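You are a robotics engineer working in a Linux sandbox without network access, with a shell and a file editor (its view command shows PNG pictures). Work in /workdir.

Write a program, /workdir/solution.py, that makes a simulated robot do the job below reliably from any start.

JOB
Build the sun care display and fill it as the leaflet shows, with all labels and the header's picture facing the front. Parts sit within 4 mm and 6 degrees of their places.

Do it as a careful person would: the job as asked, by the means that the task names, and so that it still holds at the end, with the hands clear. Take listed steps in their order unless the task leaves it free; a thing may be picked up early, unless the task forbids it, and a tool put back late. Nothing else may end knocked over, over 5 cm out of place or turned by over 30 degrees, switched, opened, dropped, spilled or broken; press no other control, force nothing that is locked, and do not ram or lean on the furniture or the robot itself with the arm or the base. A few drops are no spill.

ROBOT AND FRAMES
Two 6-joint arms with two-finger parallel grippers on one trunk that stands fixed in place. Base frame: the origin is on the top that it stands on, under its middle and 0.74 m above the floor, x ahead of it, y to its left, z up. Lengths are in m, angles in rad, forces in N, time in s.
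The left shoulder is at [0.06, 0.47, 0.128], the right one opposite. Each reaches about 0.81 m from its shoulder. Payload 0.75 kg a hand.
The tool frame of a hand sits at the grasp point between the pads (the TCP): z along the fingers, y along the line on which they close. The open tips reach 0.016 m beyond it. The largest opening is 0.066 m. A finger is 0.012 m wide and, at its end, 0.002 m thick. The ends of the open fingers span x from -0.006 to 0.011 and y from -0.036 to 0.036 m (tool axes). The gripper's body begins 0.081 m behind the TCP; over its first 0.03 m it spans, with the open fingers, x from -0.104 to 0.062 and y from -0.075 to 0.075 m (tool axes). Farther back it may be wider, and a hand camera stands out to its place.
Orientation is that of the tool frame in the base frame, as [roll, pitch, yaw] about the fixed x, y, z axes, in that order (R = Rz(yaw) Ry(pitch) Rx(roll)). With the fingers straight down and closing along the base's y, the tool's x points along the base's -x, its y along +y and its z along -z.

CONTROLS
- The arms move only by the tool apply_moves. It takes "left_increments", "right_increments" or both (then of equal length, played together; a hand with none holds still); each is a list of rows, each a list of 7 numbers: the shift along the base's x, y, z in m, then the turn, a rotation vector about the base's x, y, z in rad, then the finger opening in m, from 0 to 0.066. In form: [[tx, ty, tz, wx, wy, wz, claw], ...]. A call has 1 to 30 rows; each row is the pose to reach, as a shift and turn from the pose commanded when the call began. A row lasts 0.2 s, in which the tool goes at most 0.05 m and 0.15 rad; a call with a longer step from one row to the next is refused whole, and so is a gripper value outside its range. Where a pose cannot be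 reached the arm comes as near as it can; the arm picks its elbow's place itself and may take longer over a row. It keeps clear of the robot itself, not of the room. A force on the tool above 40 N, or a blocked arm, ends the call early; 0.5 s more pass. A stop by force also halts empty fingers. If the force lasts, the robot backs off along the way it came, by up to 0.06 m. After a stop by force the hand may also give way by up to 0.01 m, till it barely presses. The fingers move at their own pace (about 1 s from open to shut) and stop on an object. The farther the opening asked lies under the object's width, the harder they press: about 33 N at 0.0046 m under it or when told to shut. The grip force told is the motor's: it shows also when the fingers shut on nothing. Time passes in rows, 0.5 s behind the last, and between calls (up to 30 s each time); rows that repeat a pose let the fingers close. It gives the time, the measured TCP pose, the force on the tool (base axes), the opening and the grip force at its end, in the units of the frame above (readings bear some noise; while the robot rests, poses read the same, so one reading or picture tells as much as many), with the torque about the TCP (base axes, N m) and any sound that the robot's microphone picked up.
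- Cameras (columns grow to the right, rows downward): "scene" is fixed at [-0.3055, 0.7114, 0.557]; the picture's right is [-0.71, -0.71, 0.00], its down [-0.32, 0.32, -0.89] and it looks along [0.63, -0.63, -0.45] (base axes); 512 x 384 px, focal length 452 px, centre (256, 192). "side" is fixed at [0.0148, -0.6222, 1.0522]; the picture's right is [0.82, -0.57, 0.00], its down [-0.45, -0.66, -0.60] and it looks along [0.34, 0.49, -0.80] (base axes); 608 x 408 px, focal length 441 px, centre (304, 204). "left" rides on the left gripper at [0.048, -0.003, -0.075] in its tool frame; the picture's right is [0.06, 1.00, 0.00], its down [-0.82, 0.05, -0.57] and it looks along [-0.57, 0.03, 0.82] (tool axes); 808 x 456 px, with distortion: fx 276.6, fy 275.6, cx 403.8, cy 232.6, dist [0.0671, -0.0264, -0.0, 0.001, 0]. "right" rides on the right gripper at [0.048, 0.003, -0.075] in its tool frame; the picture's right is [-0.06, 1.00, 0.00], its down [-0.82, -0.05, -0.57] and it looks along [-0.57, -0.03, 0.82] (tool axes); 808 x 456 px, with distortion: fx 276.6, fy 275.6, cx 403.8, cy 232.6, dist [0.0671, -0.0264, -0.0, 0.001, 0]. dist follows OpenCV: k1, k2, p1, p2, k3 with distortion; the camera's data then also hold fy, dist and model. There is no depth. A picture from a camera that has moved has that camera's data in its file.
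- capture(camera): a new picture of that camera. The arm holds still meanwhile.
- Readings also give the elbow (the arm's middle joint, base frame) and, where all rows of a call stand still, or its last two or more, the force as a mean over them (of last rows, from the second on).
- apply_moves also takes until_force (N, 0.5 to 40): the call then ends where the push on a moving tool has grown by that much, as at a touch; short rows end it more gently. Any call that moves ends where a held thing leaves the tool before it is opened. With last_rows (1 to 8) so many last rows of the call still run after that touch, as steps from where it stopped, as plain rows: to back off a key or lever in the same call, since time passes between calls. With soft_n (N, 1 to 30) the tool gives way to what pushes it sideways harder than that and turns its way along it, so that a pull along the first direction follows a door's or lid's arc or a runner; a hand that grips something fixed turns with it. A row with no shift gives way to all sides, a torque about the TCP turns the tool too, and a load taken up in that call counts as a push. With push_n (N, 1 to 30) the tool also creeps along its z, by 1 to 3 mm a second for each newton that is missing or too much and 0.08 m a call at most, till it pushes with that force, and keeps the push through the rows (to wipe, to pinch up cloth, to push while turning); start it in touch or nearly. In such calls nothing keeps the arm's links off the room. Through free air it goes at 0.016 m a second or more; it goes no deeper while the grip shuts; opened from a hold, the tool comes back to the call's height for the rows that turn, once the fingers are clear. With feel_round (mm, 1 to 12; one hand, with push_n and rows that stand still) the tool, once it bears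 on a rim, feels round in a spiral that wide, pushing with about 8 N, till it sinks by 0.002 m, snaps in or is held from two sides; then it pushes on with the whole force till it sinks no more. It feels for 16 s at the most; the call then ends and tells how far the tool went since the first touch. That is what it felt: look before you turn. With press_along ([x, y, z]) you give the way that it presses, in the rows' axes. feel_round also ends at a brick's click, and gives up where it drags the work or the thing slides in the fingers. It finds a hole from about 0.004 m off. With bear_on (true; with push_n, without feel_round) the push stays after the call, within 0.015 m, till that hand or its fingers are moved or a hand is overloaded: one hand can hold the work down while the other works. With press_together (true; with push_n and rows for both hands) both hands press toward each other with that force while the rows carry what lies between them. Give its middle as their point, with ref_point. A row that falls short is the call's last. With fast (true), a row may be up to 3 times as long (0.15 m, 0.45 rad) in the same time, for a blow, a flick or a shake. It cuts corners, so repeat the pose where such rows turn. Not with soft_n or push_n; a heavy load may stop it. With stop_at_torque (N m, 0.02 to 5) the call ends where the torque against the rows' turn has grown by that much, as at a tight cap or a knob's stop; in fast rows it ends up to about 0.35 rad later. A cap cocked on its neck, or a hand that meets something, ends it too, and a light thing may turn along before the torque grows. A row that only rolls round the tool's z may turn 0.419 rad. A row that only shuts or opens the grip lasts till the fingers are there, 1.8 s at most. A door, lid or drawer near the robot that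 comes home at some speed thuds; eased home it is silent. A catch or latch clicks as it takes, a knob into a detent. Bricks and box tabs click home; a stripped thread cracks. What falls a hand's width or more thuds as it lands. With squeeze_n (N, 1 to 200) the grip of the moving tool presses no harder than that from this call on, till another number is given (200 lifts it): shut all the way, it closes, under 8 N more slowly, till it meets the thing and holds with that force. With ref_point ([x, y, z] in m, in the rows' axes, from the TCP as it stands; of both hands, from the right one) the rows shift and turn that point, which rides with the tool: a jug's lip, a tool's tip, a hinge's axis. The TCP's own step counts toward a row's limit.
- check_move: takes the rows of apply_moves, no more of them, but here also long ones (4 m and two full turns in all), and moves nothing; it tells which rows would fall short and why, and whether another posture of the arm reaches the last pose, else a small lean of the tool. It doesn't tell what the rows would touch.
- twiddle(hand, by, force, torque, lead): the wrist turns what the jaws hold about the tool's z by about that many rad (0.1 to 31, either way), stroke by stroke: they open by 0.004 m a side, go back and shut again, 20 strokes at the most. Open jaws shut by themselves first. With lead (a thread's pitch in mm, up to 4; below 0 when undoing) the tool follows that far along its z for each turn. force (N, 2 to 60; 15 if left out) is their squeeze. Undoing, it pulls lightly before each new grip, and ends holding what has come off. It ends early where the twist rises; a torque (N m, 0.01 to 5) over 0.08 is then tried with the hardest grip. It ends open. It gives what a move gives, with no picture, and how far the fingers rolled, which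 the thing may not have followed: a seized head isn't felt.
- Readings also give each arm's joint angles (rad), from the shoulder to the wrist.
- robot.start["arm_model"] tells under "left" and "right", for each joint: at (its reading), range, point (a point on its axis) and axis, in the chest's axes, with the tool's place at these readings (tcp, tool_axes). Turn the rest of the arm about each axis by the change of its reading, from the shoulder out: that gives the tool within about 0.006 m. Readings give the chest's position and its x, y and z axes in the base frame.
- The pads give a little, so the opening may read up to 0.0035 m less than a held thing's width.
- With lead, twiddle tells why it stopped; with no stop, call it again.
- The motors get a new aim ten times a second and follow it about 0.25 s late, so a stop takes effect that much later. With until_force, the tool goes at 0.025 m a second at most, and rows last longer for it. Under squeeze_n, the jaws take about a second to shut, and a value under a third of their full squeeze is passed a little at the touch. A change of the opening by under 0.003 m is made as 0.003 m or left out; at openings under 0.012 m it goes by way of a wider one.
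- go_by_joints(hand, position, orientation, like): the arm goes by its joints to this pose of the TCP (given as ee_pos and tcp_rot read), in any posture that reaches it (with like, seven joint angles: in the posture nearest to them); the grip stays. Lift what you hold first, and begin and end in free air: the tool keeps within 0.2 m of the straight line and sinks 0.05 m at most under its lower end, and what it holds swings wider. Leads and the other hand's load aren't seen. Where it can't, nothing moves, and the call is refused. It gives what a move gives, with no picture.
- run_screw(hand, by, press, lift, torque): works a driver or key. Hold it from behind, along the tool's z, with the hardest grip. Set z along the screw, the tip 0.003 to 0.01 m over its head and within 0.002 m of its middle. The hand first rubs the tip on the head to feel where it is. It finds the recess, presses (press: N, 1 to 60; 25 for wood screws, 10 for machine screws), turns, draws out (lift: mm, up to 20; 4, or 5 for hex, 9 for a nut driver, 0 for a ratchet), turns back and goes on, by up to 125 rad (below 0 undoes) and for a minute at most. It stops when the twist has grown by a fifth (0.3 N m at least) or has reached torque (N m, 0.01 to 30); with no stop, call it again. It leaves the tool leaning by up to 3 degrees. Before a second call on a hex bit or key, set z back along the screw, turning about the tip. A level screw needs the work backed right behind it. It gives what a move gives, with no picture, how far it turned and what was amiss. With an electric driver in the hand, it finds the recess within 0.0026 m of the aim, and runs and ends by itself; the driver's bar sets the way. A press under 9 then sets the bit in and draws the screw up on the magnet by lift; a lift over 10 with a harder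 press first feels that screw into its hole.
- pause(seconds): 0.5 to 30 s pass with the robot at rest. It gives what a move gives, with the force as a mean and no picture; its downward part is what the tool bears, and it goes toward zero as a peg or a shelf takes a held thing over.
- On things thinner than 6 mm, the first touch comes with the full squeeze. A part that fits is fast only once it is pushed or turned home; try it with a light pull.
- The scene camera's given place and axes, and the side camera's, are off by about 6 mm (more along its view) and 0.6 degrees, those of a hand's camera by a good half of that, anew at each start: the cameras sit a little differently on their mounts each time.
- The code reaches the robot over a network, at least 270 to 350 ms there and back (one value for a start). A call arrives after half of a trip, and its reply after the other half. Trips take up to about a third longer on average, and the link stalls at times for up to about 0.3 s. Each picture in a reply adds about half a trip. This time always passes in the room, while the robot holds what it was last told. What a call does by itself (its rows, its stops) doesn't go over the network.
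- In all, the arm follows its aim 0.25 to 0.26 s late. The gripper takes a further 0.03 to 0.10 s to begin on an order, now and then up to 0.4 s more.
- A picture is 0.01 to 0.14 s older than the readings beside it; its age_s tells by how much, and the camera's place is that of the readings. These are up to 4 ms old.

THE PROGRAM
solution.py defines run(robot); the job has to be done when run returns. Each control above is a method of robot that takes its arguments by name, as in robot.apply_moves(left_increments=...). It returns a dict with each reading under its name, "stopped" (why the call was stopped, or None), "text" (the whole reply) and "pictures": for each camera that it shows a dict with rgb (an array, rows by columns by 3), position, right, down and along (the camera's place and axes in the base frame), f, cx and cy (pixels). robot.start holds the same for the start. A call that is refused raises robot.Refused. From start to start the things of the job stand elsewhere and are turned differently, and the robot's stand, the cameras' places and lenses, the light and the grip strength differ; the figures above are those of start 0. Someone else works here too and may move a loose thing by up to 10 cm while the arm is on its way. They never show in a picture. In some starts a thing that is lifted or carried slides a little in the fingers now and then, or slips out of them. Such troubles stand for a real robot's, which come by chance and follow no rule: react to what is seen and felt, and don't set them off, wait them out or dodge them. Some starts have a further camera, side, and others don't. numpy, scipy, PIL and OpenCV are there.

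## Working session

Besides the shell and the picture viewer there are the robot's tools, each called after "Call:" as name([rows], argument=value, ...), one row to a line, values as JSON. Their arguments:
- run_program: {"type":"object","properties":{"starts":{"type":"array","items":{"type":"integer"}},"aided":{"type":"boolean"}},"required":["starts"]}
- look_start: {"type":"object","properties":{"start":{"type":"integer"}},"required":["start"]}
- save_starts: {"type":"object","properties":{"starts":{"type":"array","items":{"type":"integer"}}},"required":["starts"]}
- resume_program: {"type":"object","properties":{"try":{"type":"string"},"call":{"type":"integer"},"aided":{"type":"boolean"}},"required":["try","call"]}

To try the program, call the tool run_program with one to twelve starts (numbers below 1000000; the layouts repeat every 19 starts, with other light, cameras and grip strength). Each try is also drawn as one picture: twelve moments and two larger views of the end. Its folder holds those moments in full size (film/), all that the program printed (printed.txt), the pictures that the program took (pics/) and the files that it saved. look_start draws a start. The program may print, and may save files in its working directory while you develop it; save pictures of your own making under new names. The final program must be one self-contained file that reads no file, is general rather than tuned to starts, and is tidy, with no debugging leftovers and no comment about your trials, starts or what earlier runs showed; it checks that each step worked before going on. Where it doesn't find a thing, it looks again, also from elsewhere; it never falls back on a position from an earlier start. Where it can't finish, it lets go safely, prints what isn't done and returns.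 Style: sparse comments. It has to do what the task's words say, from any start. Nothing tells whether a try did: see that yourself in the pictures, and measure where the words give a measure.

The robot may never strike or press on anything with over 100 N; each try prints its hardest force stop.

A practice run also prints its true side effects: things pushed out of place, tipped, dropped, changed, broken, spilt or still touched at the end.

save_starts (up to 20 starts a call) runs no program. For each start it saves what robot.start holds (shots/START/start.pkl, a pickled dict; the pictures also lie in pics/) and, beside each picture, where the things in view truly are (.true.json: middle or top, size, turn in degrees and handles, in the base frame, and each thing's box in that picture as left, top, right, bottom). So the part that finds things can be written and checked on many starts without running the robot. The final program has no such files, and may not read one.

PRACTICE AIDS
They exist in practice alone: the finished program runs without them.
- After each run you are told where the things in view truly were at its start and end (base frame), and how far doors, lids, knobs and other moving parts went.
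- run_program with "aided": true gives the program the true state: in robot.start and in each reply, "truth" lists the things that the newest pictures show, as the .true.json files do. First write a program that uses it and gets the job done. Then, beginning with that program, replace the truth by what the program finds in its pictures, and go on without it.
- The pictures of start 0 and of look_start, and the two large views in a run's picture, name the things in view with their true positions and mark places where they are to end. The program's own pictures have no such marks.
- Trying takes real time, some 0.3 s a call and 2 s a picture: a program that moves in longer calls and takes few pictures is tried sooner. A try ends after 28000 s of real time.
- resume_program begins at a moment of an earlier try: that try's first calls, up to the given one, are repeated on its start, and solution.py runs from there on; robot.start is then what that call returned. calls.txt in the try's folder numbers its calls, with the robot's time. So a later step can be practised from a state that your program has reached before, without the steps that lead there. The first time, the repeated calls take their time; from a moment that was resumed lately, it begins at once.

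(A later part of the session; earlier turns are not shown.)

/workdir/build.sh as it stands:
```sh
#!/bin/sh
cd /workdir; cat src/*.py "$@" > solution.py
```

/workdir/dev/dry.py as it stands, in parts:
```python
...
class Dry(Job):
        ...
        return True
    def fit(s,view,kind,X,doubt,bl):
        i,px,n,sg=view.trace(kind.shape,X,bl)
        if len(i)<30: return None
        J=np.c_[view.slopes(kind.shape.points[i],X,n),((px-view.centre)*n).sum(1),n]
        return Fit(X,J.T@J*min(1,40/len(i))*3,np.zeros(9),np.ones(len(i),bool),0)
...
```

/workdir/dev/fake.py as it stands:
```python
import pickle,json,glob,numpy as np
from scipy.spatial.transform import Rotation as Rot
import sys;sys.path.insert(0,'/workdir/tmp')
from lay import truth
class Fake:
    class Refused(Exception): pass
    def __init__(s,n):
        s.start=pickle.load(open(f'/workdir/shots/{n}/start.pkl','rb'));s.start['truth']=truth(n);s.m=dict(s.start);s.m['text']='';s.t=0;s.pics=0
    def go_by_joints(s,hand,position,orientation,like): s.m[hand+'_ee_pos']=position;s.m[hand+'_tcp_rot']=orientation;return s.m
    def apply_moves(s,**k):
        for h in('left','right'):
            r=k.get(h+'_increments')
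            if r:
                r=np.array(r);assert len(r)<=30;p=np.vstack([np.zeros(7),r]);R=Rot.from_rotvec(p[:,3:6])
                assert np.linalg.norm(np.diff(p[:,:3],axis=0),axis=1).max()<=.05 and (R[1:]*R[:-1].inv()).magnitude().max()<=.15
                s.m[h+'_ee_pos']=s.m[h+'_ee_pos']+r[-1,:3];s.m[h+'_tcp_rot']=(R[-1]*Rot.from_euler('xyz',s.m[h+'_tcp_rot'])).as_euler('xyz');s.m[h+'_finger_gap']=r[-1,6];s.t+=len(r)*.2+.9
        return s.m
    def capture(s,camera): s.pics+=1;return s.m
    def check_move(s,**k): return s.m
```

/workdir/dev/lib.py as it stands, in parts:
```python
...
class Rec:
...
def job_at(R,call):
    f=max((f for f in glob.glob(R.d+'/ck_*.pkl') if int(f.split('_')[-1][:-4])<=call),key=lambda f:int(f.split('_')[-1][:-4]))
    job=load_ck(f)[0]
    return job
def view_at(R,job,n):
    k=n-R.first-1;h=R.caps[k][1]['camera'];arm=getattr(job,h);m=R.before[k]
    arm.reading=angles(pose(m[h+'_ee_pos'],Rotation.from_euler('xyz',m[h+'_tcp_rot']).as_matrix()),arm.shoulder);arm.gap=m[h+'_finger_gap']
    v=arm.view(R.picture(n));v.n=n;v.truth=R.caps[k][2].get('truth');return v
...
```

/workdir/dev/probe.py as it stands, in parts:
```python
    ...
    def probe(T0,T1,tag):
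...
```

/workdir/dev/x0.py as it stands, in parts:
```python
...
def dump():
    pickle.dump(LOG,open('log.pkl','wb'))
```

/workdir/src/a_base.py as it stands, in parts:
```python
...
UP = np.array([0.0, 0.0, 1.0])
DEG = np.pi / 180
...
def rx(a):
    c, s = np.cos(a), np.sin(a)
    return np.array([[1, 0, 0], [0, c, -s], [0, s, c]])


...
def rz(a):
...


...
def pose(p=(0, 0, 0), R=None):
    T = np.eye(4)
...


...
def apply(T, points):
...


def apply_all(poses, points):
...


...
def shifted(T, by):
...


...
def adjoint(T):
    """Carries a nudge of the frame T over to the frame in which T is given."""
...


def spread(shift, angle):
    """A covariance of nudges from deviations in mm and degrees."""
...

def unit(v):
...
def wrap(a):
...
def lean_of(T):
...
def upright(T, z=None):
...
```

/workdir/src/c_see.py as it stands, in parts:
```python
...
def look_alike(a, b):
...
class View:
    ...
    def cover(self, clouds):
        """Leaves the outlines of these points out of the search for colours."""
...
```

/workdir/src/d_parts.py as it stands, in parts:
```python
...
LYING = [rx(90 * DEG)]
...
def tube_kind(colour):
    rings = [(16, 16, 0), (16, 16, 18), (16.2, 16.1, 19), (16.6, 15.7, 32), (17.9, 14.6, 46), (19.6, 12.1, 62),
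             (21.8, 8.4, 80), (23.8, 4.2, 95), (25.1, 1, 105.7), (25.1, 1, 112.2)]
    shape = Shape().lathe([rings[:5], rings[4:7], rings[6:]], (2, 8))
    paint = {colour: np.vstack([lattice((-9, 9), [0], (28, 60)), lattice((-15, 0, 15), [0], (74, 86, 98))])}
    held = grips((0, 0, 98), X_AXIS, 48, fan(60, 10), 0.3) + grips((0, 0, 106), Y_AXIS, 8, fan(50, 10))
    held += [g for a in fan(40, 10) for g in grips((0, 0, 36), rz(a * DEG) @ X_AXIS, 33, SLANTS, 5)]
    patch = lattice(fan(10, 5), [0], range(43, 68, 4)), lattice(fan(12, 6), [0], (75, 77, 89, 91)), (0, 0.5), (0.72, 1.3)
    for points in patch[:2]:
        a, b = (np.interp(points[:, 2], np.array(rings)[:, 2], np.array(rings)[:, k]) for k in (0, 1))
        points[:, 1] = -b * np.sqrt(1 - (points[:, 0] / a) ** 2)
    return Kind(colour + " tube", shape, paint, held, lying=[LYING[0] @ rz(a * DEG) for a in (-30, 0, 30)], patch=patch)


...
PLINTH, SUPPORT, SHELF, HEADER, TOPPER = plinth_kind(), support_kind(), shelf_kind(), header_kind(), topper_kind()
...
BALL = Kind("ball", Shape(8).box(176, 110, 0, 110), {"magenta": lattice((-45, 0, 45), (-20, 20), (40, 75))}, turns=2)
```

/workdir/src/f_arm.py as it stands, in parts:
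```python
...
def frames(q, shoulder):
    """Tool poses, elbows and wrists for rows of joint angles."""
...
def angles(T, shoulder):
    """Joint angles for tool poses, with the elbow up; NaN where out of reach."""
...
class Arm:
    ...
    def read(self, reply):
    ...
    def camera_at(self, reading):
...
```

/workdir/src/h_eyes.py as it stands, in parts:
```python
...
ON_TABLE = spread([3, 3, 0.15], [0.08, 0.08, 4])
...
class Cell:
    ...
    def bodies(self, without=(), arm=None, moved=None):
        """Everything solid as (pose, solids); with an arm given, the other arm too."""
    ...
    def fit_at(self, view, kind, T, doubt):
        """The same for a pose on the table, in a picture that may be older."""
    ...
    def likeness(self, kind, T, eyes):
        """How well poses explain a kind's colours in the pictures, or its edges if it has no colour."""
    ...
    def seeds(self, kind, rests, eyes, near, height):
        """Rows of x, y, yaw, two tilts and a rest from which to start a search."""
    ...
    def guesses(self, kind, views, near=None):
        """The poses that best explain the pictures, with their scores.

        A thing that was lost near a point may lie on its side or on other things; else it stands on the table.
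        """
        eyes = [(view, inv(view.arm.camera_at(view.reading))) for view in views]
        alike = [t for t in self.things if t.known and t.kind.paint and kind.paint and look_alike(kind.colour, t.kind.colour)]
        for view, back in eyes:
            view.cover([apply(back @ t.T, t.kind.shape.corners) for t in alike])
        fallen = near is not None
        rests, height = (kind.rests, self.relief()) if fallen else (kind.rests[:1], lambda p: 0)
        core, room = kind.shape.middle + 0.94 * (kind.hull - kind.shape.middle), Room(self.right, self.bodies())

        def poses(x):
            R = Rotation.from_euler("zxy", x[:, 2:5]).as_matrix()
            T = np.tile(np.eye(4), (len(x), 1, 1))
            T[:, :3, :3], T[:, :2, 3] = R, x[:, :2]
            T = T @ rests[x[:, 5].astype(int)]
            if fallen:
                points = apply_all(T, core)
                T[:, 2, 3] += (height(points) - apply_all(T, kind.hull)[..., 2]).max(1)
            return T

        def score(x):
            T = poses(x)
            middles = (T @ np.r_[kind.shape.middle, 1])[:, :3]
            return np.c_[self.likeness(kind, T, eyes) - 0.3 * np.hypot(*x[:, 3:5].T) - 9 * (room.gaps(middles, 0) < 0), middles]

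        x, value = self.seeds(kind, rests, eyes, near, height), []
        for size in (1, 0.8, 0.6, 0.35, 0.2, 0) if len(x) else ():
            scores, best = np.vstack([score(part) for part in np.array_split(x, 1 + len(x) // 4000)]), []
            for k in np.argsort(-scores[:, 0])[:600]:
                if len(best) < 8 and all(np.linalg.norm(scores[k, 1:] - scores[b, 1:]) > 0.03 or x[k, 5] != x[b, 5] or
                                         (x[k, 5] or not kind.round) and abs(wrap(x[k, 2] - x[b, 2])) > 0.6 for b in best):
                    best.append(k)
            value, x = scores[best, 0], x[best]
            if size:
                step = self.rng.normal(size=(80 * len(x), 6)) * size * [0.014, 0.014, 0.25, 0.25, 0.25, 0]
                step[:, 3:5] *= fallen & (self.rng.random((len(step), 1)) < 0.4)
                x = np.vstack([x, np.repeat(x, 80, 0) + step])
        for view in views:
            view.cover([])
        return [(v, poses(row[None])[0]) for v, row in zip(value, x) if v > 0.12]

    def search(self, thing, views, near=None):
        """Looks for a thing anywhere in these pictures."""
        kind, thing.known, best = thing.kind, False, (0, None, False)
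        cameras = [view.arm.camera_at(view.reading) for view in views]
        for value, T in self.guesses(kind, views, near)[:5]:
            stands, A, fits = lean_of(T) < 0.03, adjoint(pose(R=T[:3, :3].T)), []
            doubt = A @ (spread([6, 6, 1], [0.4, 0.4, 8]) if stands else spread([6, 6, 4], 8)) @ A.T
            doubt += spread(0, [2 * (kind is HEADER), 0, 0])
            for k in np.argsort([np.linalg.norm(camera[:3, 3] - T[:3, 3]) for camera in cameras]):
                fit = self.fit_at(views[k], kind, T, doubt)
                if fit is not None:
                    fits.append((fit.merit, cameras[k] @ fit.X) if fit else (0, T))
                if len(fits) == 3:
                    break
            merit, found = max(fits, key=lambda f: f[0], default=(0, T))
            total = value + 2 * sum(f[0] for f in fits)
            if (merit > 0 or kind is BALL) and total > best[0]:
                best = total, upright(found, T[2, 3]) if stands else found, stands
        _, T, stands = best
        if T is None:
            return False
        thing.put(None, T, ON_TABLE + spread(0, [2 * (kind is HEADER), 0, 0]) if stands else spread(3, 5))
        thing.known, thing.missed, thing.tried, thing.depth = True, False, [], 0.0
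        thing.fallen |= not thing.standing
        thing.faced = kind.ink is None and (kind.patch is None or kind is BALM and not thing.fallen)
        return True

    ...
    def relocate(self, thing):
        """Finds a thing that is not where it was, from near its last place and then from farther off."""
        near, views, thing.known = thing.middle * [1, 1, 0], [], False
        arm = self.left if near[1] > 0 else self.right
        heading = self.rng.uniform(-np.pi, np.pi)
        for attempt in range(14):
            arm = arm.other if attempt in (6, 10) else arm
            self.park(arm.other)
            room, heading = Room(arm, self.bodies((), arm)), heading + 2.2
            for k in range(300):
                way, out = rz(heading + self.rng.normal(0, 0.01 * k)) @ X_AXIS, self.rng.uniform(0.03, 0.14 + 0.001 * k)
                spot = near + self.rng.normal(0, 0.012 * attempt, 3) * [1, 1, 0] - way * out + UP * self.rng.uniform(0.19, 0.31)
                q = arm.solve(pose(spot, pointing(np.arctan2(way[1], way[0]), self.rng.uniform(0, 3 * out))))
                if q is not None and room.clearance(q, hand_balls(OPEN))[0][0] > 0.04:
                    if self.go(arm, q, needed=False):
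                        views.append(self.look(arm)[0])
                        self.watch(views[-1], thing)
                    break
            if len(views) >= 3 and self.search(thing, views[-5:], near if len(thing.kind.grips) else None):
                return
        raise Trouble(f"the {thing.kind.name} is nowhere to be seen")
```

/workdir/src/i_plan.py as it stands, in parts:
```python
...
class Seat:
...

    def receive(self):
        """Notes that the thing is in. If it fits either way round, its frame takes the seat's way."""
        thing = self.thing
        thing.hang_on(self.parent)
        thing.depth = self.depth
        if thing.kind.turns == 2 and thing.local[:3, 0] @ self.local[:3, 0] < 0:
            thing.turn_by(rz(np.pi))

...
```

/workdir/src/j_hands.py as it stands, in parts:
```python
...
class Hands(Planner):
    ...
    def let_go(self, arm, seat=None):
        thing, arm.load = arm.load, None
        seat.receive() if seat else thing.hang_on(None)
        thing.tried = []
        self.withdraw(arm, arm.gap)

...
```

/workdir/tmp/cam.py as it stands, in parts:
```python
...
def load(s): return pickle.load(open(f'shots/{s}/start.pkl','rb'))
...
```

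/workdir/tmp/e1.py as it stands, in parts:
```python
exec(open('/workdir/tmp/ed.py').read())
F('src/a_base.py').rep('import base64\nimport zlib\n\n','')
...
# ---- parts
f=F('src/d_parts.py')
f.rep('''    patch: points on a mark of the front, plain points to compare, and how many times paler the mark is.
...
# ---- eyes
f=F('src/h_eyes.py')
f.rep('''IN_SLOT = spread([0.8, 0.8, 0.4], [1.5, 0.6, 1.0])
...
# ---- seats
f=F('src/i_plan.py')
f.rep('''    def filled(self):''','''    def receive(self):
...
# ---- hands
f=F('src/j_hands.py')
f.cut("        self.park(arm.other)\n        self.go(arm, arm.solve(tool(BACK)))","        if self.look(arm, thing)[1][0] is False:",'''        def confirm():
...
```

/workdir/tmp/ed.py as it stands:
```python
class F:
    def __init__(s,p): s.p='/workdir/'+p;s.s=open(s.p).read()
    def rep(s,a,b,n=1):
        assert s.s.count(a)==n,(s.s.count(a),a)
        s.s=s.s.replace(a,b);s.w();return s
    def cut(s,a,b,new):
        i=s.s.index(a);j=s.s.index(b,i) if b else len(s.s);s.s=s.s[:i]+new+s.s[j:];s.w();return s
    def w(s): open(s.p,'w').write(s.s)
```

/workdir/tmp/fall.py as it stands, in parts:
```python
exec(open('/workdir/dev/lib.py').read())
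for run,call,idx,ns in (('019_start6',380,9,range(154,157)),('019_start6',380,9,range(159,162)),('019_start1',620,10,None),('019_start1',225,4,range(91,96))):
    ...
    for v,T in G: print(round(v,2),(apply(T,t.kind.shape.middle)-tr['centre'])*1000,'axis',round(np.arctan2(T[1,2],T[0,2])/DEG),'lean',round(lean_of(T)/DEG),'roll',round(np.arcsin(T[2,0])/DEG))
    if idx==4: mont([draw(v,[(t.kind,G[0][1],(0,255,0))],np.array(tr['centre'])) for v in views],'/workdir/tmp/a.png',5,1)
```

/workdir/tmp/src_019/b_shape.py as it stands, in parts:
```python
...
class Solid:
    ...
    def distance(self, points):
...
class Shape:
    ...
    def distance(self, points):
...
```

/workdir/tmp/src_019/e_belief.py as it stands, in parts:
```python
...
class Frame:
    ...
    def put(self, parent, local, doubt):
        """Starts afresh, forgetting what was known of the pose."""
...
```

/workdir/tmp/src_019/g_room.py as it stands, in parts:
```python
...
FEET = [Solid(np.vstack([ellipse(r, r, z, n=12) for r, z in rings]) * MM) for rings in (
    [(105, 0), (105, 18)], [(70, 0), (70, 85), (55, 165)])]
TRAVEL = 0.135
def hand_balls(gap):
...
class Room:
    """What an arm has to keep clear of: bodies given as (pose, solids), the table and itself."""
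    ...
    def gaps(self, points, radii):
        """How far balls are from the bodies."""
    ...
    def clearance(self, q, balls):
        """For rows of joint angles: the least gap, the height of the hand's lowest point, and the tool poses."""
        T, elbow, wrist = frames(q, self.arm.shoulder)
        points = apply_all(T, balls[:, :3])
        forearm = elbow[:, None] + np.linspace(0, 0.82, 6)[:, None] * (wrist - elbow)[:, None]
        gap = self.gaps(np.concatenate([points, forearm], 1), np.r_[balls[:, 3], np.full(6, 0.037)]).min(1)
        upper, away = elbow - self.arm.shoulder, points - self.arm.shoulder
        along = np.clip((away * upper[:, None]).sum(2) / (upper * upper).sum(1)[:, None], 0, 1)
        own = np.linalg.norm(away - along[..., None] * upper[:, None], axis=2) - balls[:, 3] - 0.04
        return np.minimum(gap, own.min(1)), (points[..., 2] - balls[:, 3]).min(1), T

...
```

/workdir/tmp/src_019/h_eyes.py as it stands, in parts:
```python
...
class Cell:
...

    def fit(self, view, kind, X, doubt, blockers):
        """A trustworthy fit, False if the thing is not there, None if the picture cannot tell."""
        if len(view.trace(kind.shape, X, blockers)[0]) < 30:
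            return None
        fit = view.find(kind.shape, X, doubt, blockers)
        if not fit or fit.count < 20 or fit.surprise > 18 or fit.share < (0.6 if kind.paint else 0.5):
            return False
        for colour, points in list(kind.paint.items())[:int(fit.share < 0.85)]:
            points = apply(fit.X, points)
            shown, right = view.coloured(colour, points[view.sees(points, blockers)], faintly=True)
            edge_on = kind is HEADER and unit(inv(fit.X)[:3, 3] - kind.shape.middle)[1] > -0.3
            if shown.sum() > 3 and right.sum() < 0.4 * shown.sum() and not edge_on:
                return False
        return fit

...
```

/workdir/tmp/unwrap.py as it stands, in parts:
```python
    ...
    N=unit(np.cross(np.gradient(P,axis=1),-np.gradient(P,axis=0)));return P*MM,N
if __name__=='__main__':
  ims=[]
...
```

```bash
cd /workdir && ./build.sh dev/tail.py && cat > tmp/body2.py <<'EOF'
exec(open('/workdir/dev/lib.py').read())
import re,collections
sh,out=pickle.load(open('/workdir/runs/020_start13/probe.pkl','rb'))
print(collections.Counter(re.sub(r'[-\d.]+','',o[3])[:90] for o in out).most_common(6))
B=[];Fr=[]
for T0,T1,gap,t in out:
    m=re.search(r"short: row 5 \(row 5: the arm would meet the robot's body; short by ([\d.]+) m and ([\d.]+) rad",t)
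    if m:
        d=unit(T0[:3,3]-T1[:3,3]);B.append((shifted(T1,d*float(m[1])),gap,float(m[1]),float(m[2])))
    elif 'short' not in t: Fr.append((T1,gap))
print(len(B),len(Fr))
o=sh*[1,1,0]
def feats(T,gap):
    q=angles(T,sh);_,e,w=(v[0] for v in frames(q,sh));balls=hand_balls(gap);p=apply(T,balls[:,:3])
    feet=np.min([f.distance(p-o) for f in FEET],0)-balls[:,3]
    up=e-sh;aw=p-sh;al=np.clip(aw@up/(up@up),0,1);own=np.linalg.norm(aw-al[:,None]*up,axis=1)-balls[:,3]-.04
    return q,feet.min()*1000,balls[feet.argmin(),:3]*1000,(p[feet.argmin()]-o)*1000,own.min()*1000,balls[own.argmin(),:3]*1000
if __name__=='__main__':
    r=[(feats(T,g),T,g,s,a) for T,g,s,a in B if a<.02]
    print(len(r),np.percentile([min(x[0][1],x[0][4]) for x in r],[0,10,50,75,90,97,100]))
    for f,T,g,s,a in sorted(r,key=lambda x:-min(x[0][1],x[0][4]))[:150:5]:
        print(np.round(f[0],1),'feet',round(f[1]),f[2].round(),'r,z',round(np.hypot(*f[3][:2])),round(f[3][2]),'own',round(f[4]),'tcp',round(np.hypot(*(T[:3,3]-o)[:2])*1000),round(T[2,3]*1000),g)
    print(np.percentile([min(feats(T,g)[1],feats(T,g)[4]) for T,g in Fr],[0,10,50,90]))
EOF
python3 tmp/body2.py
```

```text
[("right hand would fall short: row  (row : the arm would meet the robot's body; short by  m ", 425), ('every row is in reach', 43), ('right hand would fall short: row ,  (row : joint  at its end ( is at the shoulder); short ', 25), ('right hand would fall short: row , ,  (row : joint  at its end ( is at the shoulder); shor', 3), ("right hand would fall short: row ,  (row : the arm would meet the robot's body; short by  ", 3), ('right hand would fall short: row ,  (row : joint ,  at its end ( is at the shoulder); shor', 1)]
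425 43
425 [-28.46 -14.4   16.65  31.52  40.33  49.91 146.64]
[-1.1  0.1  2.   0.7  1.7 -2.3] feet 151 [ 17.  25. -46.] r,z 265 167 own 147 tcp 274 150 0.02
[-1.1 -0.2  2.4  0.6  1.6 -2.4] feet 73 [  9.  60. -96.] r,z 143 196 own 81 tcp 180 136 0.02
[ 0.2  0.3  2.3  0.4  1.7 -2.1] feet 52 [ 7. 34. 13.] r,z 124 72 own 91 tcp 158 58 0.066
[-1.1 -0.6  2.6  0.8  1.1 -2.2] feet 48 [  9.  60. -96.] r,z 119 175 own 70 tcp 214 124 0.066
[ 0.8 -0.4  2.5 -0.1  1.3  2.1] feet 45 [-19. -60. -96.] r,z 113 191 own 66 tcp 151 85 0.02
[ 0.8 -0.2  2.8 -1.1  0.9  1.6] feet 43 [ 47.   0. -88.] r,z 130 77 own 73 tcp 206 35 0.02
[-0.9 -0.1  2.7  0.9  1.2 -0.2] feet 42 [-19. -60. -96.] r,z 158 78 own 84 tcp 208 60 0.02
[0.3 0.  2.7 1.1 1.1 0.5] feet 41 [-19. -60. -96.] r,z 132 77 own 81 tcp 220 32 0.02
[ 0.5 -0.5  2.6  0.2  1.2  0.5] feet 41 [ 17. -48. -46.] r,z 115 124 own 64 tcp 154 81 0.066
[-0.7 -0.5  2.5 -0.1  1.2 -0.8] feet 40 [ 17.  48. -46.] r,z 111 140 own 60 tcp 154 93 0.066
[ 0.8 -0.3  2.7 -0.1  0.7  1.1] feet 40 [ 17. -25. -46.] r,z 152 62 own 69 tcp 186 19 0.02
[ 0.1 -0.2  2.5 -0.1  1.4 -0.2] feet 39 [ 7. 34. 13.] r,z 111 63 own 75 tcp 136 71 0.066
[-0.1  0.1  2.7 -1.2  1.1 -0.4] feet 38 [-19.  60. -96.] r,z 138 74 own 89 tcp 237 43 0.02
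[-0.1 -0.5  2.7  0.1  0.8  0.5] feet 37 [ 15. -21. -30.] r,z 146 64 own 69 tcp 175 38 0.02
[-0.7 -0.3  2.7  0.1  0.5  2.1] feet 36 [-19. -60. -96.] r,z 124 99 own 67 tcp 202 18 0.02
[-0.2  0.3  2.2 -0.3  1.7 -0.2] feet 36 [-2. 12.  6.] r,z 143 57 own 109 tcp 155 61 0.02
[-0.5 -0.5  2.6 -0.1  1.3  0.4] feet 35 [ 47.   0. -88.] r,z 103 181 own 59 tcp 130 88 0.066
[-0.6  0.2  2.6  0.9  1.4 -2.8] feet 34 [ 15.  44. -30.] r,z 142 61 own 68 tcp 192 64 0.066
[-0.3 -0.4  2.7 -0.5  0.8 -1.5] feet 34 [-19.  60. -96.] r,z 115 128 own 57 tcp 192 44 0.02
[ 0.5 -0.6  2.8 -0.2  0.8  0.9] feet 33 [  9. -60. -96.] r,z 114 133 own 56 tcp 165 41 0.02
[-0.8 -0.4  2.7  0.7  0.9 -1.9] feet 32 [  9.  60. -96.] r,z 109 138 own 52 tcp 191 60 0.066
[-0.3  0.2  2.3  0.1  1.7 -2.7] feet 32 [  2. -11.  13.] r,z 139 52 own 81 tcp 144 64 0.02
[ 1.1 -0.5  2.6 -0.3  1.   1.6] feet 31 [  9. -60. -96.] r,z 104 158 own 50 tcp 173 69 0.02
[ 0.2 -0.5  2.7  0.1  0.9 -0.7] feet 30 [10. 38. -4.] r,z 139 48 own 70 tcp 166 44 0.066
[ 0.1 -0.4  2.6 -0.3  1.1 -0.8] feet 30 [-2. 36.  6.] r,z 135 48 own 60 tcp 169 56 0.066
[-0.5  0.4  2.2 -0.2  1.6 -0.1] feet 29 [ 7. 11. 13.] r,z 133 29 own 122 tcp 151 29 0.02
[ 0.3 -0.6  2.6 -0.3  1.2 -0.7] feet 28 [ 17.  48. -46.] r,z 101 127 own 50 tcp 152 85 0.066
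[ 0.6 -0.5  2.6 -0.1  1.1  2. ] feet 27 [-19. -60. -96.] r,z 102 170 own 52 tcp 162 73 0.066
[ 0.5 -0.3  2.6 -0.1  0.8  2.2] feet 26 [-13. -44. -30.] r,z 139 52 own 68 tcp 182 21 0.066
[-0.7  0.3  2.5  0.8  1.3  0.8] feet 26 [-13. -44. -30.] r,z 138 52 own 79 tcp 185 28 0.066
[-24.65  -7.15  31.08  71.35]
```

```bash
cd /workdir && cat > tmp/body3.py <<'EOF'
__name__='x';exec(open('/workdir/tmp/body2.py').read())
from scipy.optimize import least_squares
Ts=np.array([b[0] for b in B]);balls=hand_balls(.066);P=apply_all(Ts,balls[:,:3])-o
q=angles(Ts,sh)
def gap(x,P,rad):
    r=np.hypot(P[...,0],P[...,1]);z=P[...,2]
    g=[np.hypot(r,z-x[0])-x[1], np.hypot(r,z-x[2])-x[3]]
    return (np.min(g,0)-rad).min(-1)
s=least_squares(lambda x:gap(x,P,balls[:,3])*1000,[.02,.13,.13,.1],loss='cauchy',f_scale=8);print(s.x,np.percentile(s.fun,[0,3,10,25,50,75,90,97,100]))
def gap2(x):
    r=np.hypot(P[...,0],P[...,1]);z=P[...,2]
    return (np.min([np.hypot(np.maximum(r-x[0],0),np.maximum(z-x[1],0))-x[2], np.hypot(r,np.maximum(z-x[3],0))-x[4]],0)-balls[:,3]).min(-1)*1000
s=least_squares(gap2,[.1,.03,.02,.13,.09],loss='cauchy',f_scale=8);print(s.x,np.percentile(s.fun,[0,3,10,25,50,75,90,97,100]))
az=np.arctan2(Ts[:,1,3]-o[1],Ts[:,0,3]-o[0])
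for lo in range(-60,70,15):
    k=(az>lo*DEG)&(az<(lo+15)*DEG);print(lo,k.sum(),np.percentile(s.fun[k],[10,50,90]))
import matplotlib;matplotlib.use('Agg');import matplotlib.pyplot as plt
fig,ax=plt.subplots(1,2,figsize=(11,5))
ax[0].scatter(np.hypot(*(Ts[:,:2,3]-o[:2]).T),Ts[:,2,3],c=az,s=8)
lo=Ts[:,2,3]<.07;ax[1].scatter(*(Ts[lo,:2,3]-o[:2]).T,c=Ts[lo,2,3],s=12);ax[1].axis('equal')
fig.savefig('/workdir/tmp/a.png',dpi=70)
EOF
python3 tmp/body3.py 2>&1 | tail -14
```

```text
-60 31 [-4.1   0.74  7.1 ]
-45 57 [-4.6   1.23 43.53]
-30 39 [-3.39  1.22  5.7 ]
-15 78 [-5.68 -0.34  5.94]
0 45 [-8.54 -1.18  3.48]
15 49 [-6.45 -0.54  3.02]
30 50 [-3.34  1.11  5.03]
45 55 [-3.86  0.74  4.26]
60 21 [-8.76 -2.15  3.09]
Traceback (most recent call last):
  File "/workdir/tmp/body3.py", line 17, in <module>
    import matplotlib;matplotlib.use('Agg');import matplotlib.pyplot as plt
    ^^^^^^^^^^^^^^^^^
ModuleNotFoundError: No module named 'matplotlib'
```

```bash
cd /workdir && sed -i '/^import matplotlib/,$d' tmp/body3.py && cat >> tmp/body3.py <<'EOF'
for k in np.argsort(-s.fun)[:14]: print(round(s.fun[k]),q[k].round(2),Ts[k,:3,3].round(3),B[k][2])
EOF
python3 tmp/body3.py 2>&1 | grep -v "^-\?[0-9]* [0-9]* \["
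```

```text
[("right hand would fall short: row  (row : the arm would meet the robot's body; short by  m ", 425), ('every row is in reach', 43), ('right hand would fall short: row ,  (row : joint  at its end ( is at the shoulder); short ', 25), ('right hand would fall short: row , ,  (row : joint  at its end ( is at the shoulder); shor', 3), ("right hand would fall short: row ,  (row : the arm would meet the robot's body; short by  ", 3), ('right hand would fall short: row ,  (row : joint ,  at its end ( is at the shoulder); shor', 1)]
425 43
[0.01 0.13 0.01 0.11] [-43.67 -21.62 -15.44  -7.95  -0.03   5.74  10.43  29.35 152.73]
[ 0.12  0.09 -0.01  0.08  0.07] [-20.43 -10.8   -5.76  -2.55   0.55   2.74   7.63  28.29 145.75]
146 [-1.14  0.33  1.9   0.79  1.85 -2.49] [ 0.29 -0.66  0.14] 0.103
129 [-1.15  0.12  1.98  0.66  1.75 -2.27] [ 0.27 -0.65  0.15] 0.094
86 [-1.14  0.1   2.06  0.48  1.7   0.53] [ 0.23 -0.63  0.12] 0.098
79 [-1.15 -0.09  2.55  0.92  0.72 -1.53] [ 0.26 -0.66  0.03] 0.062
68 [-1.15  0.52  2.21  0.74  1.5   0.29] [ 0.26 -0.59  0.01] 0.065
48 [-1.15 -0.61  2.62  0.76  1.1  -2.23] [ 0.24 -0.58  0.12] 0.029
46 [-1.14 -0.23  2.39  0.61  1.62 -2.36] [ 0.22 -0.55  0.14] 0.045
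41 [-1.14 -0.74  2.56  0.49  1.35 -1.67] [ 0.2  -0.55  0.14] 0.027
35 [-0.85 -0.89  2.8   0.89  1.59 -2.01] [ 0.2  -0.4   0.15] 0.036
34 [-0.12 -0.37  2.5   0.4   1.84  1.25] [ 0.13 -0.4   0.15] 0.051
34 [ 0.66 -1.06  2.68 -0.6   1.63 -1.4 ] [ 0.17 -0.53  0.15] 0.037
34 [ 0.6  -1.16  2.67 -0.54  1.63  1.56] [ 0.16 -0.53  0.15] 0.032
33 [ 0.08 -1.15  2.68 -0.49  1.54 -1.72] [ 0.13 -0.56  0.14] 0.054
27 [-0.56 -0.9   2.71  0.58  1.8  -1.41] [ 0.13 -0.39  0.14] 0.063
```

```bash
cd /workdir && cat > tmp/e2.py <<'EOF'
exec(open('/workdir/tmp/ed.py').read())
f=F('src/g_room.py')
f.rep("[(105, 0), (105, 18)], [(70, 0), (70, 85), (55, 165)])]","[(120, 0), (120, 80)], [(90, 0), (90, 150), (60, 180)])]")
f.rep('''        return np.minimum(gap, own.min(1)), (points''','''        outward = 0.3 * (1.11 - self.arm.side * np.atleast_2d(q)[:, 0])
        return np.min([gap, own.min(1), outward], axis=0), (points''')
EOF
python3 tmp/e2.py; for s in 1 6 7; do echo == $s; grep -v "stops so far" runs/019_start$s/log.txt | grep -B4 -A0 "left the tool" | grep -v "TROUBLE\|#" | cut -c1-170; grep MOVED runs/019_start$s/log.txt | cut -c1-150|head -8; done; python3 tmp/fall.py 2>&1 | grep start | cut -c1-260
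```

```text
== 1
 107  301.7   jaw R 0.0 -> 55.4 23.1N 
 108  304.5   line R miss[0.7 -0.9 -0.9] z 19.1 F[1 0 -2]
 109  304.5  INSERT R shelf 
 110  311.3   TEXT apply_moves stopped in row 21 (right hand): the held thing left the tool; the commanded pose is now the measured one
--
 612 1611.4   jaw R 0.0 -> 8.9 15.7N 
 613 1614.2   line R miss[-0.3 -0.4 -0.5] z 19.6 F[3 3 0]
 614 1614.2  INSERT R blue tube 
 615 1619.4   TEXT apply_moves heard: thud / stopped in row 13 (right hand): the held thing left the tool; the commanded pose is now the measured one
 197  532.0    MOVED sun topper [0.406, 0.079, 0.206] -90.0 [0.482, 0.042, 0.01] 155.0 88
== 6
 126  351.8   jaw R 0.0 -> 55.4 24.8N 
 127  354.6   line R miss[-0.8 -0.3 -1.9] z 18.1 F[2 1 -2]
 128  354.6  INSERT R shelf 
 129  359.2   TEXT apply_moves stopped in row 6 (right hand): the held thing left the tool; the commanded pose is now the measured one
--
 369  951.9   jaw R 0.0 -> 8.4 20.1N 
 370  954.7   line R miss[0.1 -0.1 -1.0] z 19.0 F[1 2 -2]
 371  954.7  INSERT R orange tube 
 372  959.6   TEXT apply_moves heard: thud / stopped in row 13 (right hand): the held thing left the tool; the commanded pose is now the measured one
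 106  294.9   MOVED display shelf [0.507, -0.388, 0.007] 90.0 [0.487, -0.306, 0.007] 91.0 0
== 7
 374  954.1   jaw R 0.0 -> 7.4 23.3N 
 375  956.9   line R miss[0.4 0.6 -1.7] z 18.3 F[0 1 -2]
 376  956.9  INSERT R orange tube 
 377  960.6   TEXT apply_moves stopped in row 6 (right hand): the held thing left the tool; the commanded pose is now the measured one
019_start6 {'name': 'orange tester tube', 'centre': [0.127, -0.221, 0.013], 'size': [0.048, 0.034, 0.112], 'yaw': 35.0, 'tilt': 98, 'foot_top_z': [-0.016, 0.042]}
019_start6 {'name': 'orange tester tube', 'centre': [0.127, -0.221, 0.013], 'size': [0.048, 0.034, 0.112], 'yaw': 35.0, 'tilt': 98, 'foot_top_z': [-0.016, 0.042]}
019_start1 {'name': 'blue tester tube', 'centre': [0.307, -0.361, 0.013], 'size': [0.048, 0.034, 0.112], 'yaw': -124.0, 'tilt': 96, 'foot_top_z': [-0.015, 0.042]}
019_start1 {'name': 'sun topper', 'centre': [0.478, 0.042, 0.006], 'size': [0.06, 0.012, 0.051], 'yaw': 157.0, 'tilt': 90, 'foot_top_z': [0.0, 0.012]}
```

```bash
cd /workdir && cat > tmp/e3.py <<'EOF'
exec(open('/workdir/tmp/ed.py').read())
f=F('src/d_parts.py')
f.rep("lying=[LYING[0] @ rz(a * DEG) for a in (-30, 0, 30)], patch=patch)","lying=[rx(97 * DEG)], patch=patch)")
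f=F('src/h_eyes.py')
f.rep('''        alike = [t for t in self.things if t.known and t.kind.paint and kind.paint and look_alike(kind.colour, t.kind.colour)]
        for view, back in eyes:
            view.cover([apply(back @ t.T, t.kind.shape.corners) for t in alike])
        fallen = near is not None
''','''        fallen = near is not None
        masked = [t for t in self.things if t.known and t.kind.paint and kind.paint
                  and (look_alike(kind.colour, t.kind.colour) or fallen and t.kind is HEADER)]
        for view, back in eyes:
            view.cover([apply(back @ t.T, t.kind.shape.corners) for t in masked])
''')
f.cut("            middles = (T @ np.r_[kind.shape.middle, 1])","        for view in views:\n            view.cover([])",'''            middles = (T @ np.r_[kind.shape.middle, 1])[:, :3]
            value = self.likeness(kind, T, eyes) - 0.3 * np.hypot(*x[:, 3:5].T) - 9 * (room.gaps(middles, 0) < 0)
            if fallen:
                value -= 3 * np.maximum(np.linalg.norm(middles - near, axis=1) - 0.35, 0)
            return np.c_[value, middles]

        x, value = self.seeds(kind, rests, eyes, near, height), []
        for size in (1, 0.8, 0.6, 0.35, 0.2, 0) if len(x) else ():
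            scores, best = np.vstack([score(part) for part in np.array_split(x, 1 + len(x) // 4000)]), []
            left = np.argsort(-scores[:, 0])
            while len(left) and len(best) < (24 if fallen else 8):
                k = left[0]
                best.append(k)
                turned = np.abs(wrap((x[left, 2] - x[k, 2]) * (1 if x[k, 5] else kind.turns * (not kind.round))))
                apart = np.linalg.norm(scores[left, 1:] - scores[k, 1:], axis=1) > 0.03
                left = left[apart | (x[left, 5] != x[k, 5]) | (turned > 0.5)]
            value, x = scores[best, 0], x[best]
            if size:
                step = self.rng.normal(size=(80 * len(x), 6)) * size * [0.014, 0.014, 0.25, 0.25, 0.25, 0]
                step[:, 3:5] *= fallen & (self.rng.random((len(step), 1)) < 0.4)
                x = np.vstack([x, np.repeat(x, 80, 0) + step])
''')
EOF
python3 tmp/e3.py; cat > tmp/fall.py <<'EOF'
exec(open('/workdir/dev/lib.py').read())
for run,call,idx,ns in (('019_start6',380,9,range(154,157)),('019_start6',380,9,range(159,162)),('019_start1',620,10,None),('019_start1',225,4,range(91,96))):
    R=Rec(run);job=job_at(R,call);t=job.seats[idx].thing
    if ns is None: ns=range(241,244)
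    views=[view_at(R,job,n) for n in ns];t.known=False
    tr=[x for v in views for x in v.truth if x['name'].startswith(t.kind.name.split()[0].replace('topper','sun topper'))][-1];print(run,tr['yaw'])
    t0=time.time();G=job.guesses(t.kind,views,np.array(tr['centre']));rows=[]
    for v,T in G:
        stands,A=lean_of(T)<.03,adjoint(pose(R=T[:3,:3].T))
        doubt = A @ (spread([6, 6, 1], [0.4, 0.4, 8]) if stands else spread([6, 6, 4], 8)) @ A.T
        fs=[job.fit_at(w,t.kind,T,doubt) for w in views]
        rows.append((sum(f.merit for f in fs if f),f"{v:.2f} {(apply(T,t.kind.shape.middle)-tr['centre'])*1000} axis {np.arctan2(T[1,2],T[0,2])/DEG:.0f} lean {lean_of(T)/DEG:.0f} "+' '.join(f'{f.share:.2f}/{f.count}' if f else str(f)[0] for f in fs)))
    print(len(G),time.time()-t0)
    for m,s in sorted(rows)[::-1][:5]: print(f'  {m:.2f}',s)
EOF
python3 tmp/fall.py
```

```text
019_start6 35.0
8 4.199068069458008
  2.14 0.76 [-4.27  7.34 -0.45] axis 122 lean 97 0.80/109 0.81/115 0.89/93
  1.08 0.14 [19.   -1.5  43.66] axis -51 lean 2 0.71/80 0.60/73 F
  0.51 0.36 [-28.55  15.82  33.03] axis 51 lean 143 F F 0.69/46
  0.45 0.39 [-37.39  15.93  -0.45] axis 24 lean 97 F F 0.62/36
  0.00 0.52 [-3.4  43.54 14.58] axis -144 lean 111 F F F
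019_start6 35.0
3 2.057894706726074
  2.13 0.53 [-2.85  8.07 -0.45] axis 121 lean 97 0.83/104 0.81/110 0.83/110
  0.00 0.36 [-2.24 44.39 -0.42] axis -139 lean 100 F F F
  0.00 0.19 [-37.7   16.77  -1.01] axis 34 lean 98 F F F
019_start1 -124.0
17 6.969141721725464
  1.27 0.42 [6.77 2.81 3.69] axis -43 lean 106 0.94/49 F 0.76/84
  0.50 0.30 [20.5  -9.18 -0.45] axis 156 lean 97 0.76/31 F F
  0.00 0.48 [31.85  4.08  1.89] axis -123 lean 104 F F F
  0.00 0.35 [-6.26 16.87 43.1 ] axis 0 lean 0 F F F
  0.00 0.33 [-6.47 17.09 43.1 ] axis 0 lean 0 F F F
019_start1 157.0
16 8.949244260787964
  2.23 0.47 [ 1.22 -2.02  0.  ] axis 76 lean 90 N 0.86/122 N 1.00/46 0.93/136
  1.82 0.45 [-1.   3.8  0. ] axis 15 lean 90 N 0.69/97 N 0.85/35 0.75/120
  0.52 0.68 [-1.36  2.46  0.  ] axis -30 lean 90 N F N 0.70/45 F
  0.44 0.40 [ 1.05 -2.38  3.02] axis -83 lean 84 N F N 0.63/32 F
  0.00 0.98 [ 6.1  -5.03 20.27] axis 0 lean 0 N F N F F
```

```bash
cd /workdir && cat > tmp/e4.py <<'EOF'
exec(open('/workdir/tmp/ed.py').read())
f=F('src/h_eyes.py')
f.rep("value -= 3 * np.maximum(np.linalg.norm(middles - near, axis=1) - 0.35, 0)","value -= np.maximum(np.linalg.norm(middles - near, axis=1) - 0.3, 0)")
f.cut("    def search(self","        thing.put(None, T, ON_TABLE",'''    def search(self, thing, views, near=None):
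        """Looks for a thing anywhere in these pictures. If it stays unknown, it is left at the best guess."""
        kind, thing.known, best = thing.kind, False, (0, None, False)
        cameras, guesses = [view.arm.camera_at(view.reading) for view in views], self.guesses(kind, views, near)
        for value, T in guesses[:5] if near is None else guesses:
            stands, A, fits = lean_of(T) < 0.03, adjoint(pose(R=T[:3, :3].T)), []
            doubt = A @ (spread([6, 6, 1], [0.4, 0.4, 8]) if stands else spread([6, 6, 4], 9)) @ A.T
            doubt += spread(0, [2 * (kind is HEADER), 0, 0])
            for k in np.argsort([np.linalg.norm(camera[:3, 3] - T[:3, 3]) for camera in cameras]):
                fit = self.fit_at(views[k], kind, T, doubt)
                if fit is not None:
                    fits.append((fit.merit, fit.share, cameras[k] @ fit.X) if fit else (0, 0, T))
                if len(fits) == 3:
                    break
            merits, shares, places = zip(*fits, (0, 0, T))
            sure = max(merits) > 0 if near is None else max(shares) > 0.74 and np.count_nonzero(shares) > 1
            if (sure or kind is BALL) and value + 3 * sum(merits) > best[0]:
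                found = places[np.argmax(merits)]
                best = value + 3 * sum(merits), upright(found, T[2, 3]) if stands else found, stands
        _, T, stands = best
        if T is None:
            if guesses:
                thing.put(None, guesses[0][1], ON_TABLE)
            return False
''')
f.rep('''            room, heading = Room(arm, self.bodies((), arm)), heading + 2.2
''','''            room, heading = Room(arm, self.bodies((), arm)), heading + 2.2
            focus = near + self.rng.normal(0, 0.012 * attempt, 3) if attempt % 3 == 2 else thing.middle
''')
f.rep("spot = near + self.rng.normal(0, 0.012 * attempt, 3) * [1, 1, 0] - way * out + UP","spot = focus * [1, 1, 0] - way * out + UP")
EOF
python3 tmp/e4.py; ./build.sh dev/tail.py; timeout 200 python3 dev/dry.py 3 2>&1 | tail -5; python3 - <<'EOF'
import json,numpy as np
rng=np.random.default_rng(1);d={}
seats=[0,4,5,6,7,8,9,11,12,1,10,7]
for i,s in enumerate(range(7,19)):
    ks=sorted({seats[(i+k*5)%12] for k in range(3)})
    d[str(s)]=[[k,round(float(rng.uniform(.15,.55)),2)] for k in ks]
json.dump({'drop':d},open('/workdir/tmp/cfg.json','w'));print(d)
EOF
```

```text
    ~~~~~~~~~~^^^^^^^^^^^^^^^^^^^^^^^^
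  File "/workdir/src/h_eyes.py", line 202, in track
    fit = self.fit(view, thing.kind, X, doubt, blockers, 0.68)
TypeError: Dry.fit() takes 6 positional arguments but 7 were given
3 18s p1 cpu0 
{'7': [[0, 0.35], [8, 0.53], [10, 0.21]], '8': [[4, 0.53], [7, 0.27], [9, 0.32]], '9': [[0, 0.48], [5, 0.31], [11, 0.37]], '10': [[4, 0.16], [6, 0.45], [12, 0.37]], '11': [[1, 0.28], [5, 0.47], [7, 0.27]], '12': [[6, 0.33], [8, 0.2], [10, 0.31]], '13': [[7, 0.23], [9, 0.25]], '14': [[0, 0.45], [8, 0.26], [11, 0.34]], '15': [[4, 0.54], [9, 0.53], [12, 0.44]], '16': [[1, 0.37], [5, 0.26], [11, 0.21]], '17': [[6, 0.54], [10, 0.36], [12, 0.2]], '18': [[1, 0.4], [7, 0.46]]}
```

```bash
cd /workdir && grep -n "def " dev/dry.py | head -30; sed -i 's/def fit(s,view,kind,X,doubt,bl)/def fit(s,view,kind,X,doubt,bl,*a)/; s/def fit(self, view, kind, X, doubt, blockers)/def fit(self, view, kind, X, doubt, blockers, *a)/' dev/dry.py; grep -n -A8 "def fit(" dev/dry.py; nproc
```

```text
9:    def apply_moves(s,**k):
16:    def __init__(s,r):
19:    def calibrate(s,a): s.belief.assume(a.camera,a.wrist,s.belief.relate(a.camera,a.wrist)[0],spread(.3,.2))
20:    def search(s,thing,views,near=None):
30:    def fit(s,view,kind,X,doubt,bl):
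35:    def read_label(s,*a): pass
36:    def plan(s,seat,aside=False,takes=None):
40:def _t(s,*a): print('  !!',*a,'/'.join(f.name for f in traceback.extract_stack()[2:-1]));_i(s,*a)
30:    def fit(s,view,kind,X,doubt,bl,*a):
31-        i,px,n,sg=view.trace(kind.shape,X,bl)
32-        if len(i)<30: return None
33-        J=np.c_[view.slopes(kind.shape.points[i],X,n),((px-view.centre)*n).sum(1),n]
34-        return Fit(X,J.T@J*min(1,40/len(i))*3,np.zeros(9),np.ones(len(i),bool),0)
35-    def read_label(s,*a): pass
36-    def plan(s,seat,aside=False,takes=None):
37-        o=super().plan(seat,aside,takes);pr,arm,g,p,l=o;k=seat.thing.kind;s.r.width=g['width'];G=g['pose'];x=apply(G,PAD)[0]*1e3
38-        s.log.append(f"{k.name[:3]}:{arm.hand[0].upper()}{'*' if p is not seat else ''}{'!' if aside else ''}"+(f"w{g['width']*1e3:.0f}" if k in(SUPPORT,CARTON,*TUBES) and g['width']>.03 else '')+(f"x{x:.0f}" if abs(x)>1 else '')+(f"l{np.degrees(np.arccos(-G[2,2])):.0f}({pr:.1f})" if pr>3.5+3*(p is not seat) else ''));return o
2
```

```bash
cd /workdir && sed -i 's/    def read_label(s,\*a): pass/    def read_label(s,view,thing,X,bl): s.belief.assume(view.arm.camera,thing,X,spread(50,[50,50,1]))\n    def read_patch(s,view,thing,X,bl): thing.faced=True/' dev/dry.py && (python3 dev/dry.py 0 1 2 3 4 5 6 7 8 9 > tmp/dryA.txt 2>&1 & python3 dev/dry.py 10 11 12 13 14 15 16 17 18 > tmp/dryB.txt 2>&1; wait); cat tmp/dryA.txt tmp/dryB.txt | cut -c1-260
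```

```text
Still running in the background as job /tmp/bash_jobs.1000/6ad51be5044d (pid 7587).
```

```bash
cd /workdir && cat tmp/dryA.txt tmp/dryB.txt | cut -c1-230
```

```text
0 852s p201 cpu65 sup:Lw56 sup:L she:Rx-30 hea:Ll42(7.9) top:L gre:R car:R* car:Lw60 whi:R yel:R ora:Ll50(3.8) blu:R lip:L lip:R
1 879s p205 cpu75 sup:Lw56 sup:L she:R hea:L top:L gre:Ll36(4.7) car:R* car:Lw60 whi:R yel:R ora:Rl10(4.0) blu:R lip:R* lip:L lip:R
2 876s p206 cpu70 sup:Lw56 sup:L she:R hea:Lx-28 top:L gre:R car:R* car:Lw60 whi:L yel:R ora:R blu:R lip:R* lip:L lip:R
3 813s p194 cpu59 sup:Lw56 sup:L she:R hea:R top:L gre:R car:Rw60 whi:R yel:R ora:R blu:R lip:L lip:R
4 949s p213 cpu74 sup:L sup:L she:R hea:L top:L gre:Rl48(4.2) car:R* car:Lw60 whi:R yel:R* yel:L ora:R blu:R lip:R* lip:L lip:R
5 880s p202 cpu68 sup:Lw56 sup:L she:Rx-42 hea:L top:L gre:R car:Rw60 whi:R* whi:R yel:R ora:R blu:R lip:R lip:R
Traceback (most recent call last):
  File "/workdir/dev/dry.py", line 46, in <module>
    try: j.work()
         ~~~~~~^^
  File "/workdir/src/k_job.py", line 134, in work
    self.install(seat)
    ~~~~~~~~~~~~^^^^^^
  File "/workdir/src/k_job.py", line 100, in install
    self.inspect(thing)
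    ~~~~~~~~~~~~^^^^^^^
  File "/workdir/src/k_job.py", line 77, in inspect
    view, seen = self.look(arm, *dict.fromkeys((root, thing)))
                 ~~~~~~~~~^^^^^^^^^^^^^^^^^^^^^^^^^^^^^^^^^^^^
  File "/workdir/src/h_eyes.py", line 165, in look
    return view, [self.track(view, thing) for thing in things]
                  ~~~~~~~~~~^^^^^^^^^^^^^
  File "/workdir/src/h_eyes.py", line 197, in track
    if thing.depth:
       ^^^^^^^^^^^
AttributeError: 'JointErrors' object has no attribute 'depth'
6 139s p29 cpu5 sup:L*
7 828s p200 cpu59 sup:Lw56 sup:L she:R hea:L top:L gre:R car:Rw60 whi:R yel:Rl0(4.1) ora:R*w48 ora:R blu:R lip:Rl12(4.3) lip:R
8 851s p201 cpu59 sup:Lw56 sup:L she:R hea:L top:L gre:R car:Rw60 whi:R yel:R ora:R*w48 ora:R blu:R lip:Rl12(4.2) lip:R
9 839s p201 cpu59 sup:Lw56 sup:L she:R hea:L top:L gre:R car:R* car:Rw60 whi:R yel:R ora:R blu:R lip:R lip:R
10 820s p195 cpu61 sup:Lw56 sup:L she:Rx-30 hea:L top:L gre:L car:Rw60 whi:R yel:R ora:R blu:R lip:Rl12(4.3) lip:R
11 895s p201 cpu70 sup:Lw56 sup:L she:R hea:Rx28 top:L gre:R car:Rw60 whi:R yel:R*w48 yel:R ora:R blu:R lip:R lip:R
12 862s p201 cpu76 sup:Lw56 sup:L she:Rx30 hea:Lx-28 top:R gre:R car:Rw60 whi:R yel:R ora:R blu:R lip:R* lip:L lip:R
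13 830s p195 cpu62 sup:Lw56 sup:L she:Rx42 hea:L top:L gre:Ll36(5.5) car:Rw60 whi:R yel:R ora:R blu:R lip:L lip:R
14 869s p201 cpu62 sup:Lw56 sup:L she:Rx30 hea:L top:L gre:R car:Rw60 whi:R* whi:R yel:R ora:R blu:R lip:R lip:R
15 836s p203 cpu69 sup:Lw56 sup:L she:R hea:L top:L gre:R car:R* car:Rw60 whi:R yel:R ora:R blu:R lip:L lip:R
16 845s p193 cpu61 sup:Lw56 sup:L she:R hea:Rx28l49(3.7) top:R gre:R car:Rw60 whi:R yel:R ora:R blu:L lip:R lip:R
17 925s p207 cpu61 sup:Lw56 sup:L she:R hea:L top:L gre:R* gre:L car:R* car:Lw60 whi:R yel:R ora:L blu:R lip:L lip:R
18 840s p201 cpu65 sup:Lw56 sup:L she:R hea:L top:L gre:R car:R* car:Rw60 whi:R yel:R ora:R blu:R lip:Rl12(4.3) lip:R
```

```bash
cd /workdir && cat dev/dry.py | cut -c1-220 | sed -n '1,29p;39,60p'; grep -v "stops so far" runs/019_start6/log.txt | grep "plan" | head -4
```

```text
"""kinematic dry run with perfect perception"""
import sys,glob,time,traceback
for f in sorted(glob.glob('/workdir/src/*.py')): exec(compile(open(f).read(),f,'exec'))
sys.path.insert(0,'/workdir/dev')
from fake import Fake,truth
np.set_printoptions(precision=2,suppress=True,linewidth=200)
NAME={'plinth':'display plinth','part holder':'slotted part','board holder':'slotted board','shelf':'display shelf','carton':'cooling','lip balm':'lip'}
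class F(Fake):
    def apply_moves(s,**k):
        m=super().apply_moves(**k);m['stopped']=None
        for h in SIDE:
            if h+'_increments' in k and k[h+'_increments'][-1][6]==0: m[h+'_finger_gap']=s.width
        return m
Arm.command=lambda s,q,way:q-s.error
class Dry(Job):
    def __init__(s,r):
        super().__init__(r);s.r=r;s.tr=list(r.start['truth']);s.log=[]
        for a in s.arms: a.look=lambda a=a:(setattr(r,'pics',r.pics+1),a.view(r.start['pictures'][a.hand]))[1]
    def calibrate(s,a): s.belief.assume(a.camera,a.wrist,s.belief.relate(a.camera,a.wrist)[0],spread(.3,.2))
    def search(s,thing,views,near=None):
        k=thing.kind;c=s.plinth.T[:3,3]
        if k is LEAFLET: T=pose([c[0]+.22,c[1]-.35,0],rz(-np.pi/2))
        elif k is BALL: T=pose([c[0]+.295,c[1]+.46,0],rz(-np.pi/2))
        else:
            t=[t for t in s.tr if t['name'].startswith(NAME.get(k.name,k.name.split()[0]))][0];s.tr.remove(t);T=pose([*t['centre'][:2],0],rz(t['yaw']*DEG))
        thing.put(None,T,ON_TABLE);thing.known=True
        for t in s.things:
            if t.home and t.home.parent is thing: t.put(thing,t.home.local@pose(R=rx(2.2*DEG*(k is STAND))),IN_SLOT);t.known=True;t.depth=t.home.depth
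        return True
        s.log.append(f"{k.name[:3]}:{arm.hand[0].upper()}{'*' if p is not seat else ''}{'!' if aside else ''}"+(f"w{g['width']*1e3:.0f}" if k in(SUPPORT,CARTON,*TUBES) and g['width']>.03 else '')+(f"x{x:.0f}" if abs(x)>1
_i=Trouble.__init__
def _t(s,*a): print('  !!',*a,'/'.join(f.name for f in traceback.extract_stack()[2:-1]));_i(s,*a)
Trouble.__init__=_t
if __name__=='__main__':
  for n in map(int,sys.argv[1:]):
    r=F(n);j=Dry(r);t=time.time()
    try: j.work()
    except Exception: traceback.print_exc()
    print(n,f'{r.t:.0f}s p{r.pics} cpu{time.time()-t:.0f}',' '.join(j.log),flush=True)
  40  129.8  plan 4.6 L w56 spot[0 0 42] z[0.00 0.74 -0.67] 
  75  217.5  plan 0.0 L w6 spot[0 0 46] z[0.00 0.00 -1.00] 
 105  288.5  plan 0.5 R w56 spot[0 0 11] z[0.57 0.00 -0.82] 
 120  338.3  plan 0.0 R w56 spot[0 0 11] z[0.00 0.00 -1.00] 
```

```bash
cd /workdir && cat > tmp/e5.py <<'EOF'
exec(open('/workdir/tmp/ed.py').read())
F('src/i_plan.py').rep('''    def receive(self):
        """Notes that the thing is in. If it fits either way round, its frame takes the seat's way."""
        thing = self.thing
''','''    def receive(self, thing):
        """Notes that a thing is in. If it fits either way round, its frame takes the seat's way."""
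''')
F('src/j_hands.py').rep("seat.receive() if","seat.receive(thing) if")
F('src/k_job.py').rep("seat.receive()","seat.receive(thing)")
EOF
python3 tmp/e5.py; python3 dev/dry.py 6 | cut -c1-230; ./build.sh dev/tail.py
```

```text
6 869s p208 cpu34 sup:L* sup:R sup:L she:R hea:L top:Ll49(4.2) gre:R car:Rw60 whi:R yel:R ora:R blu:R lip:R lip:R
```

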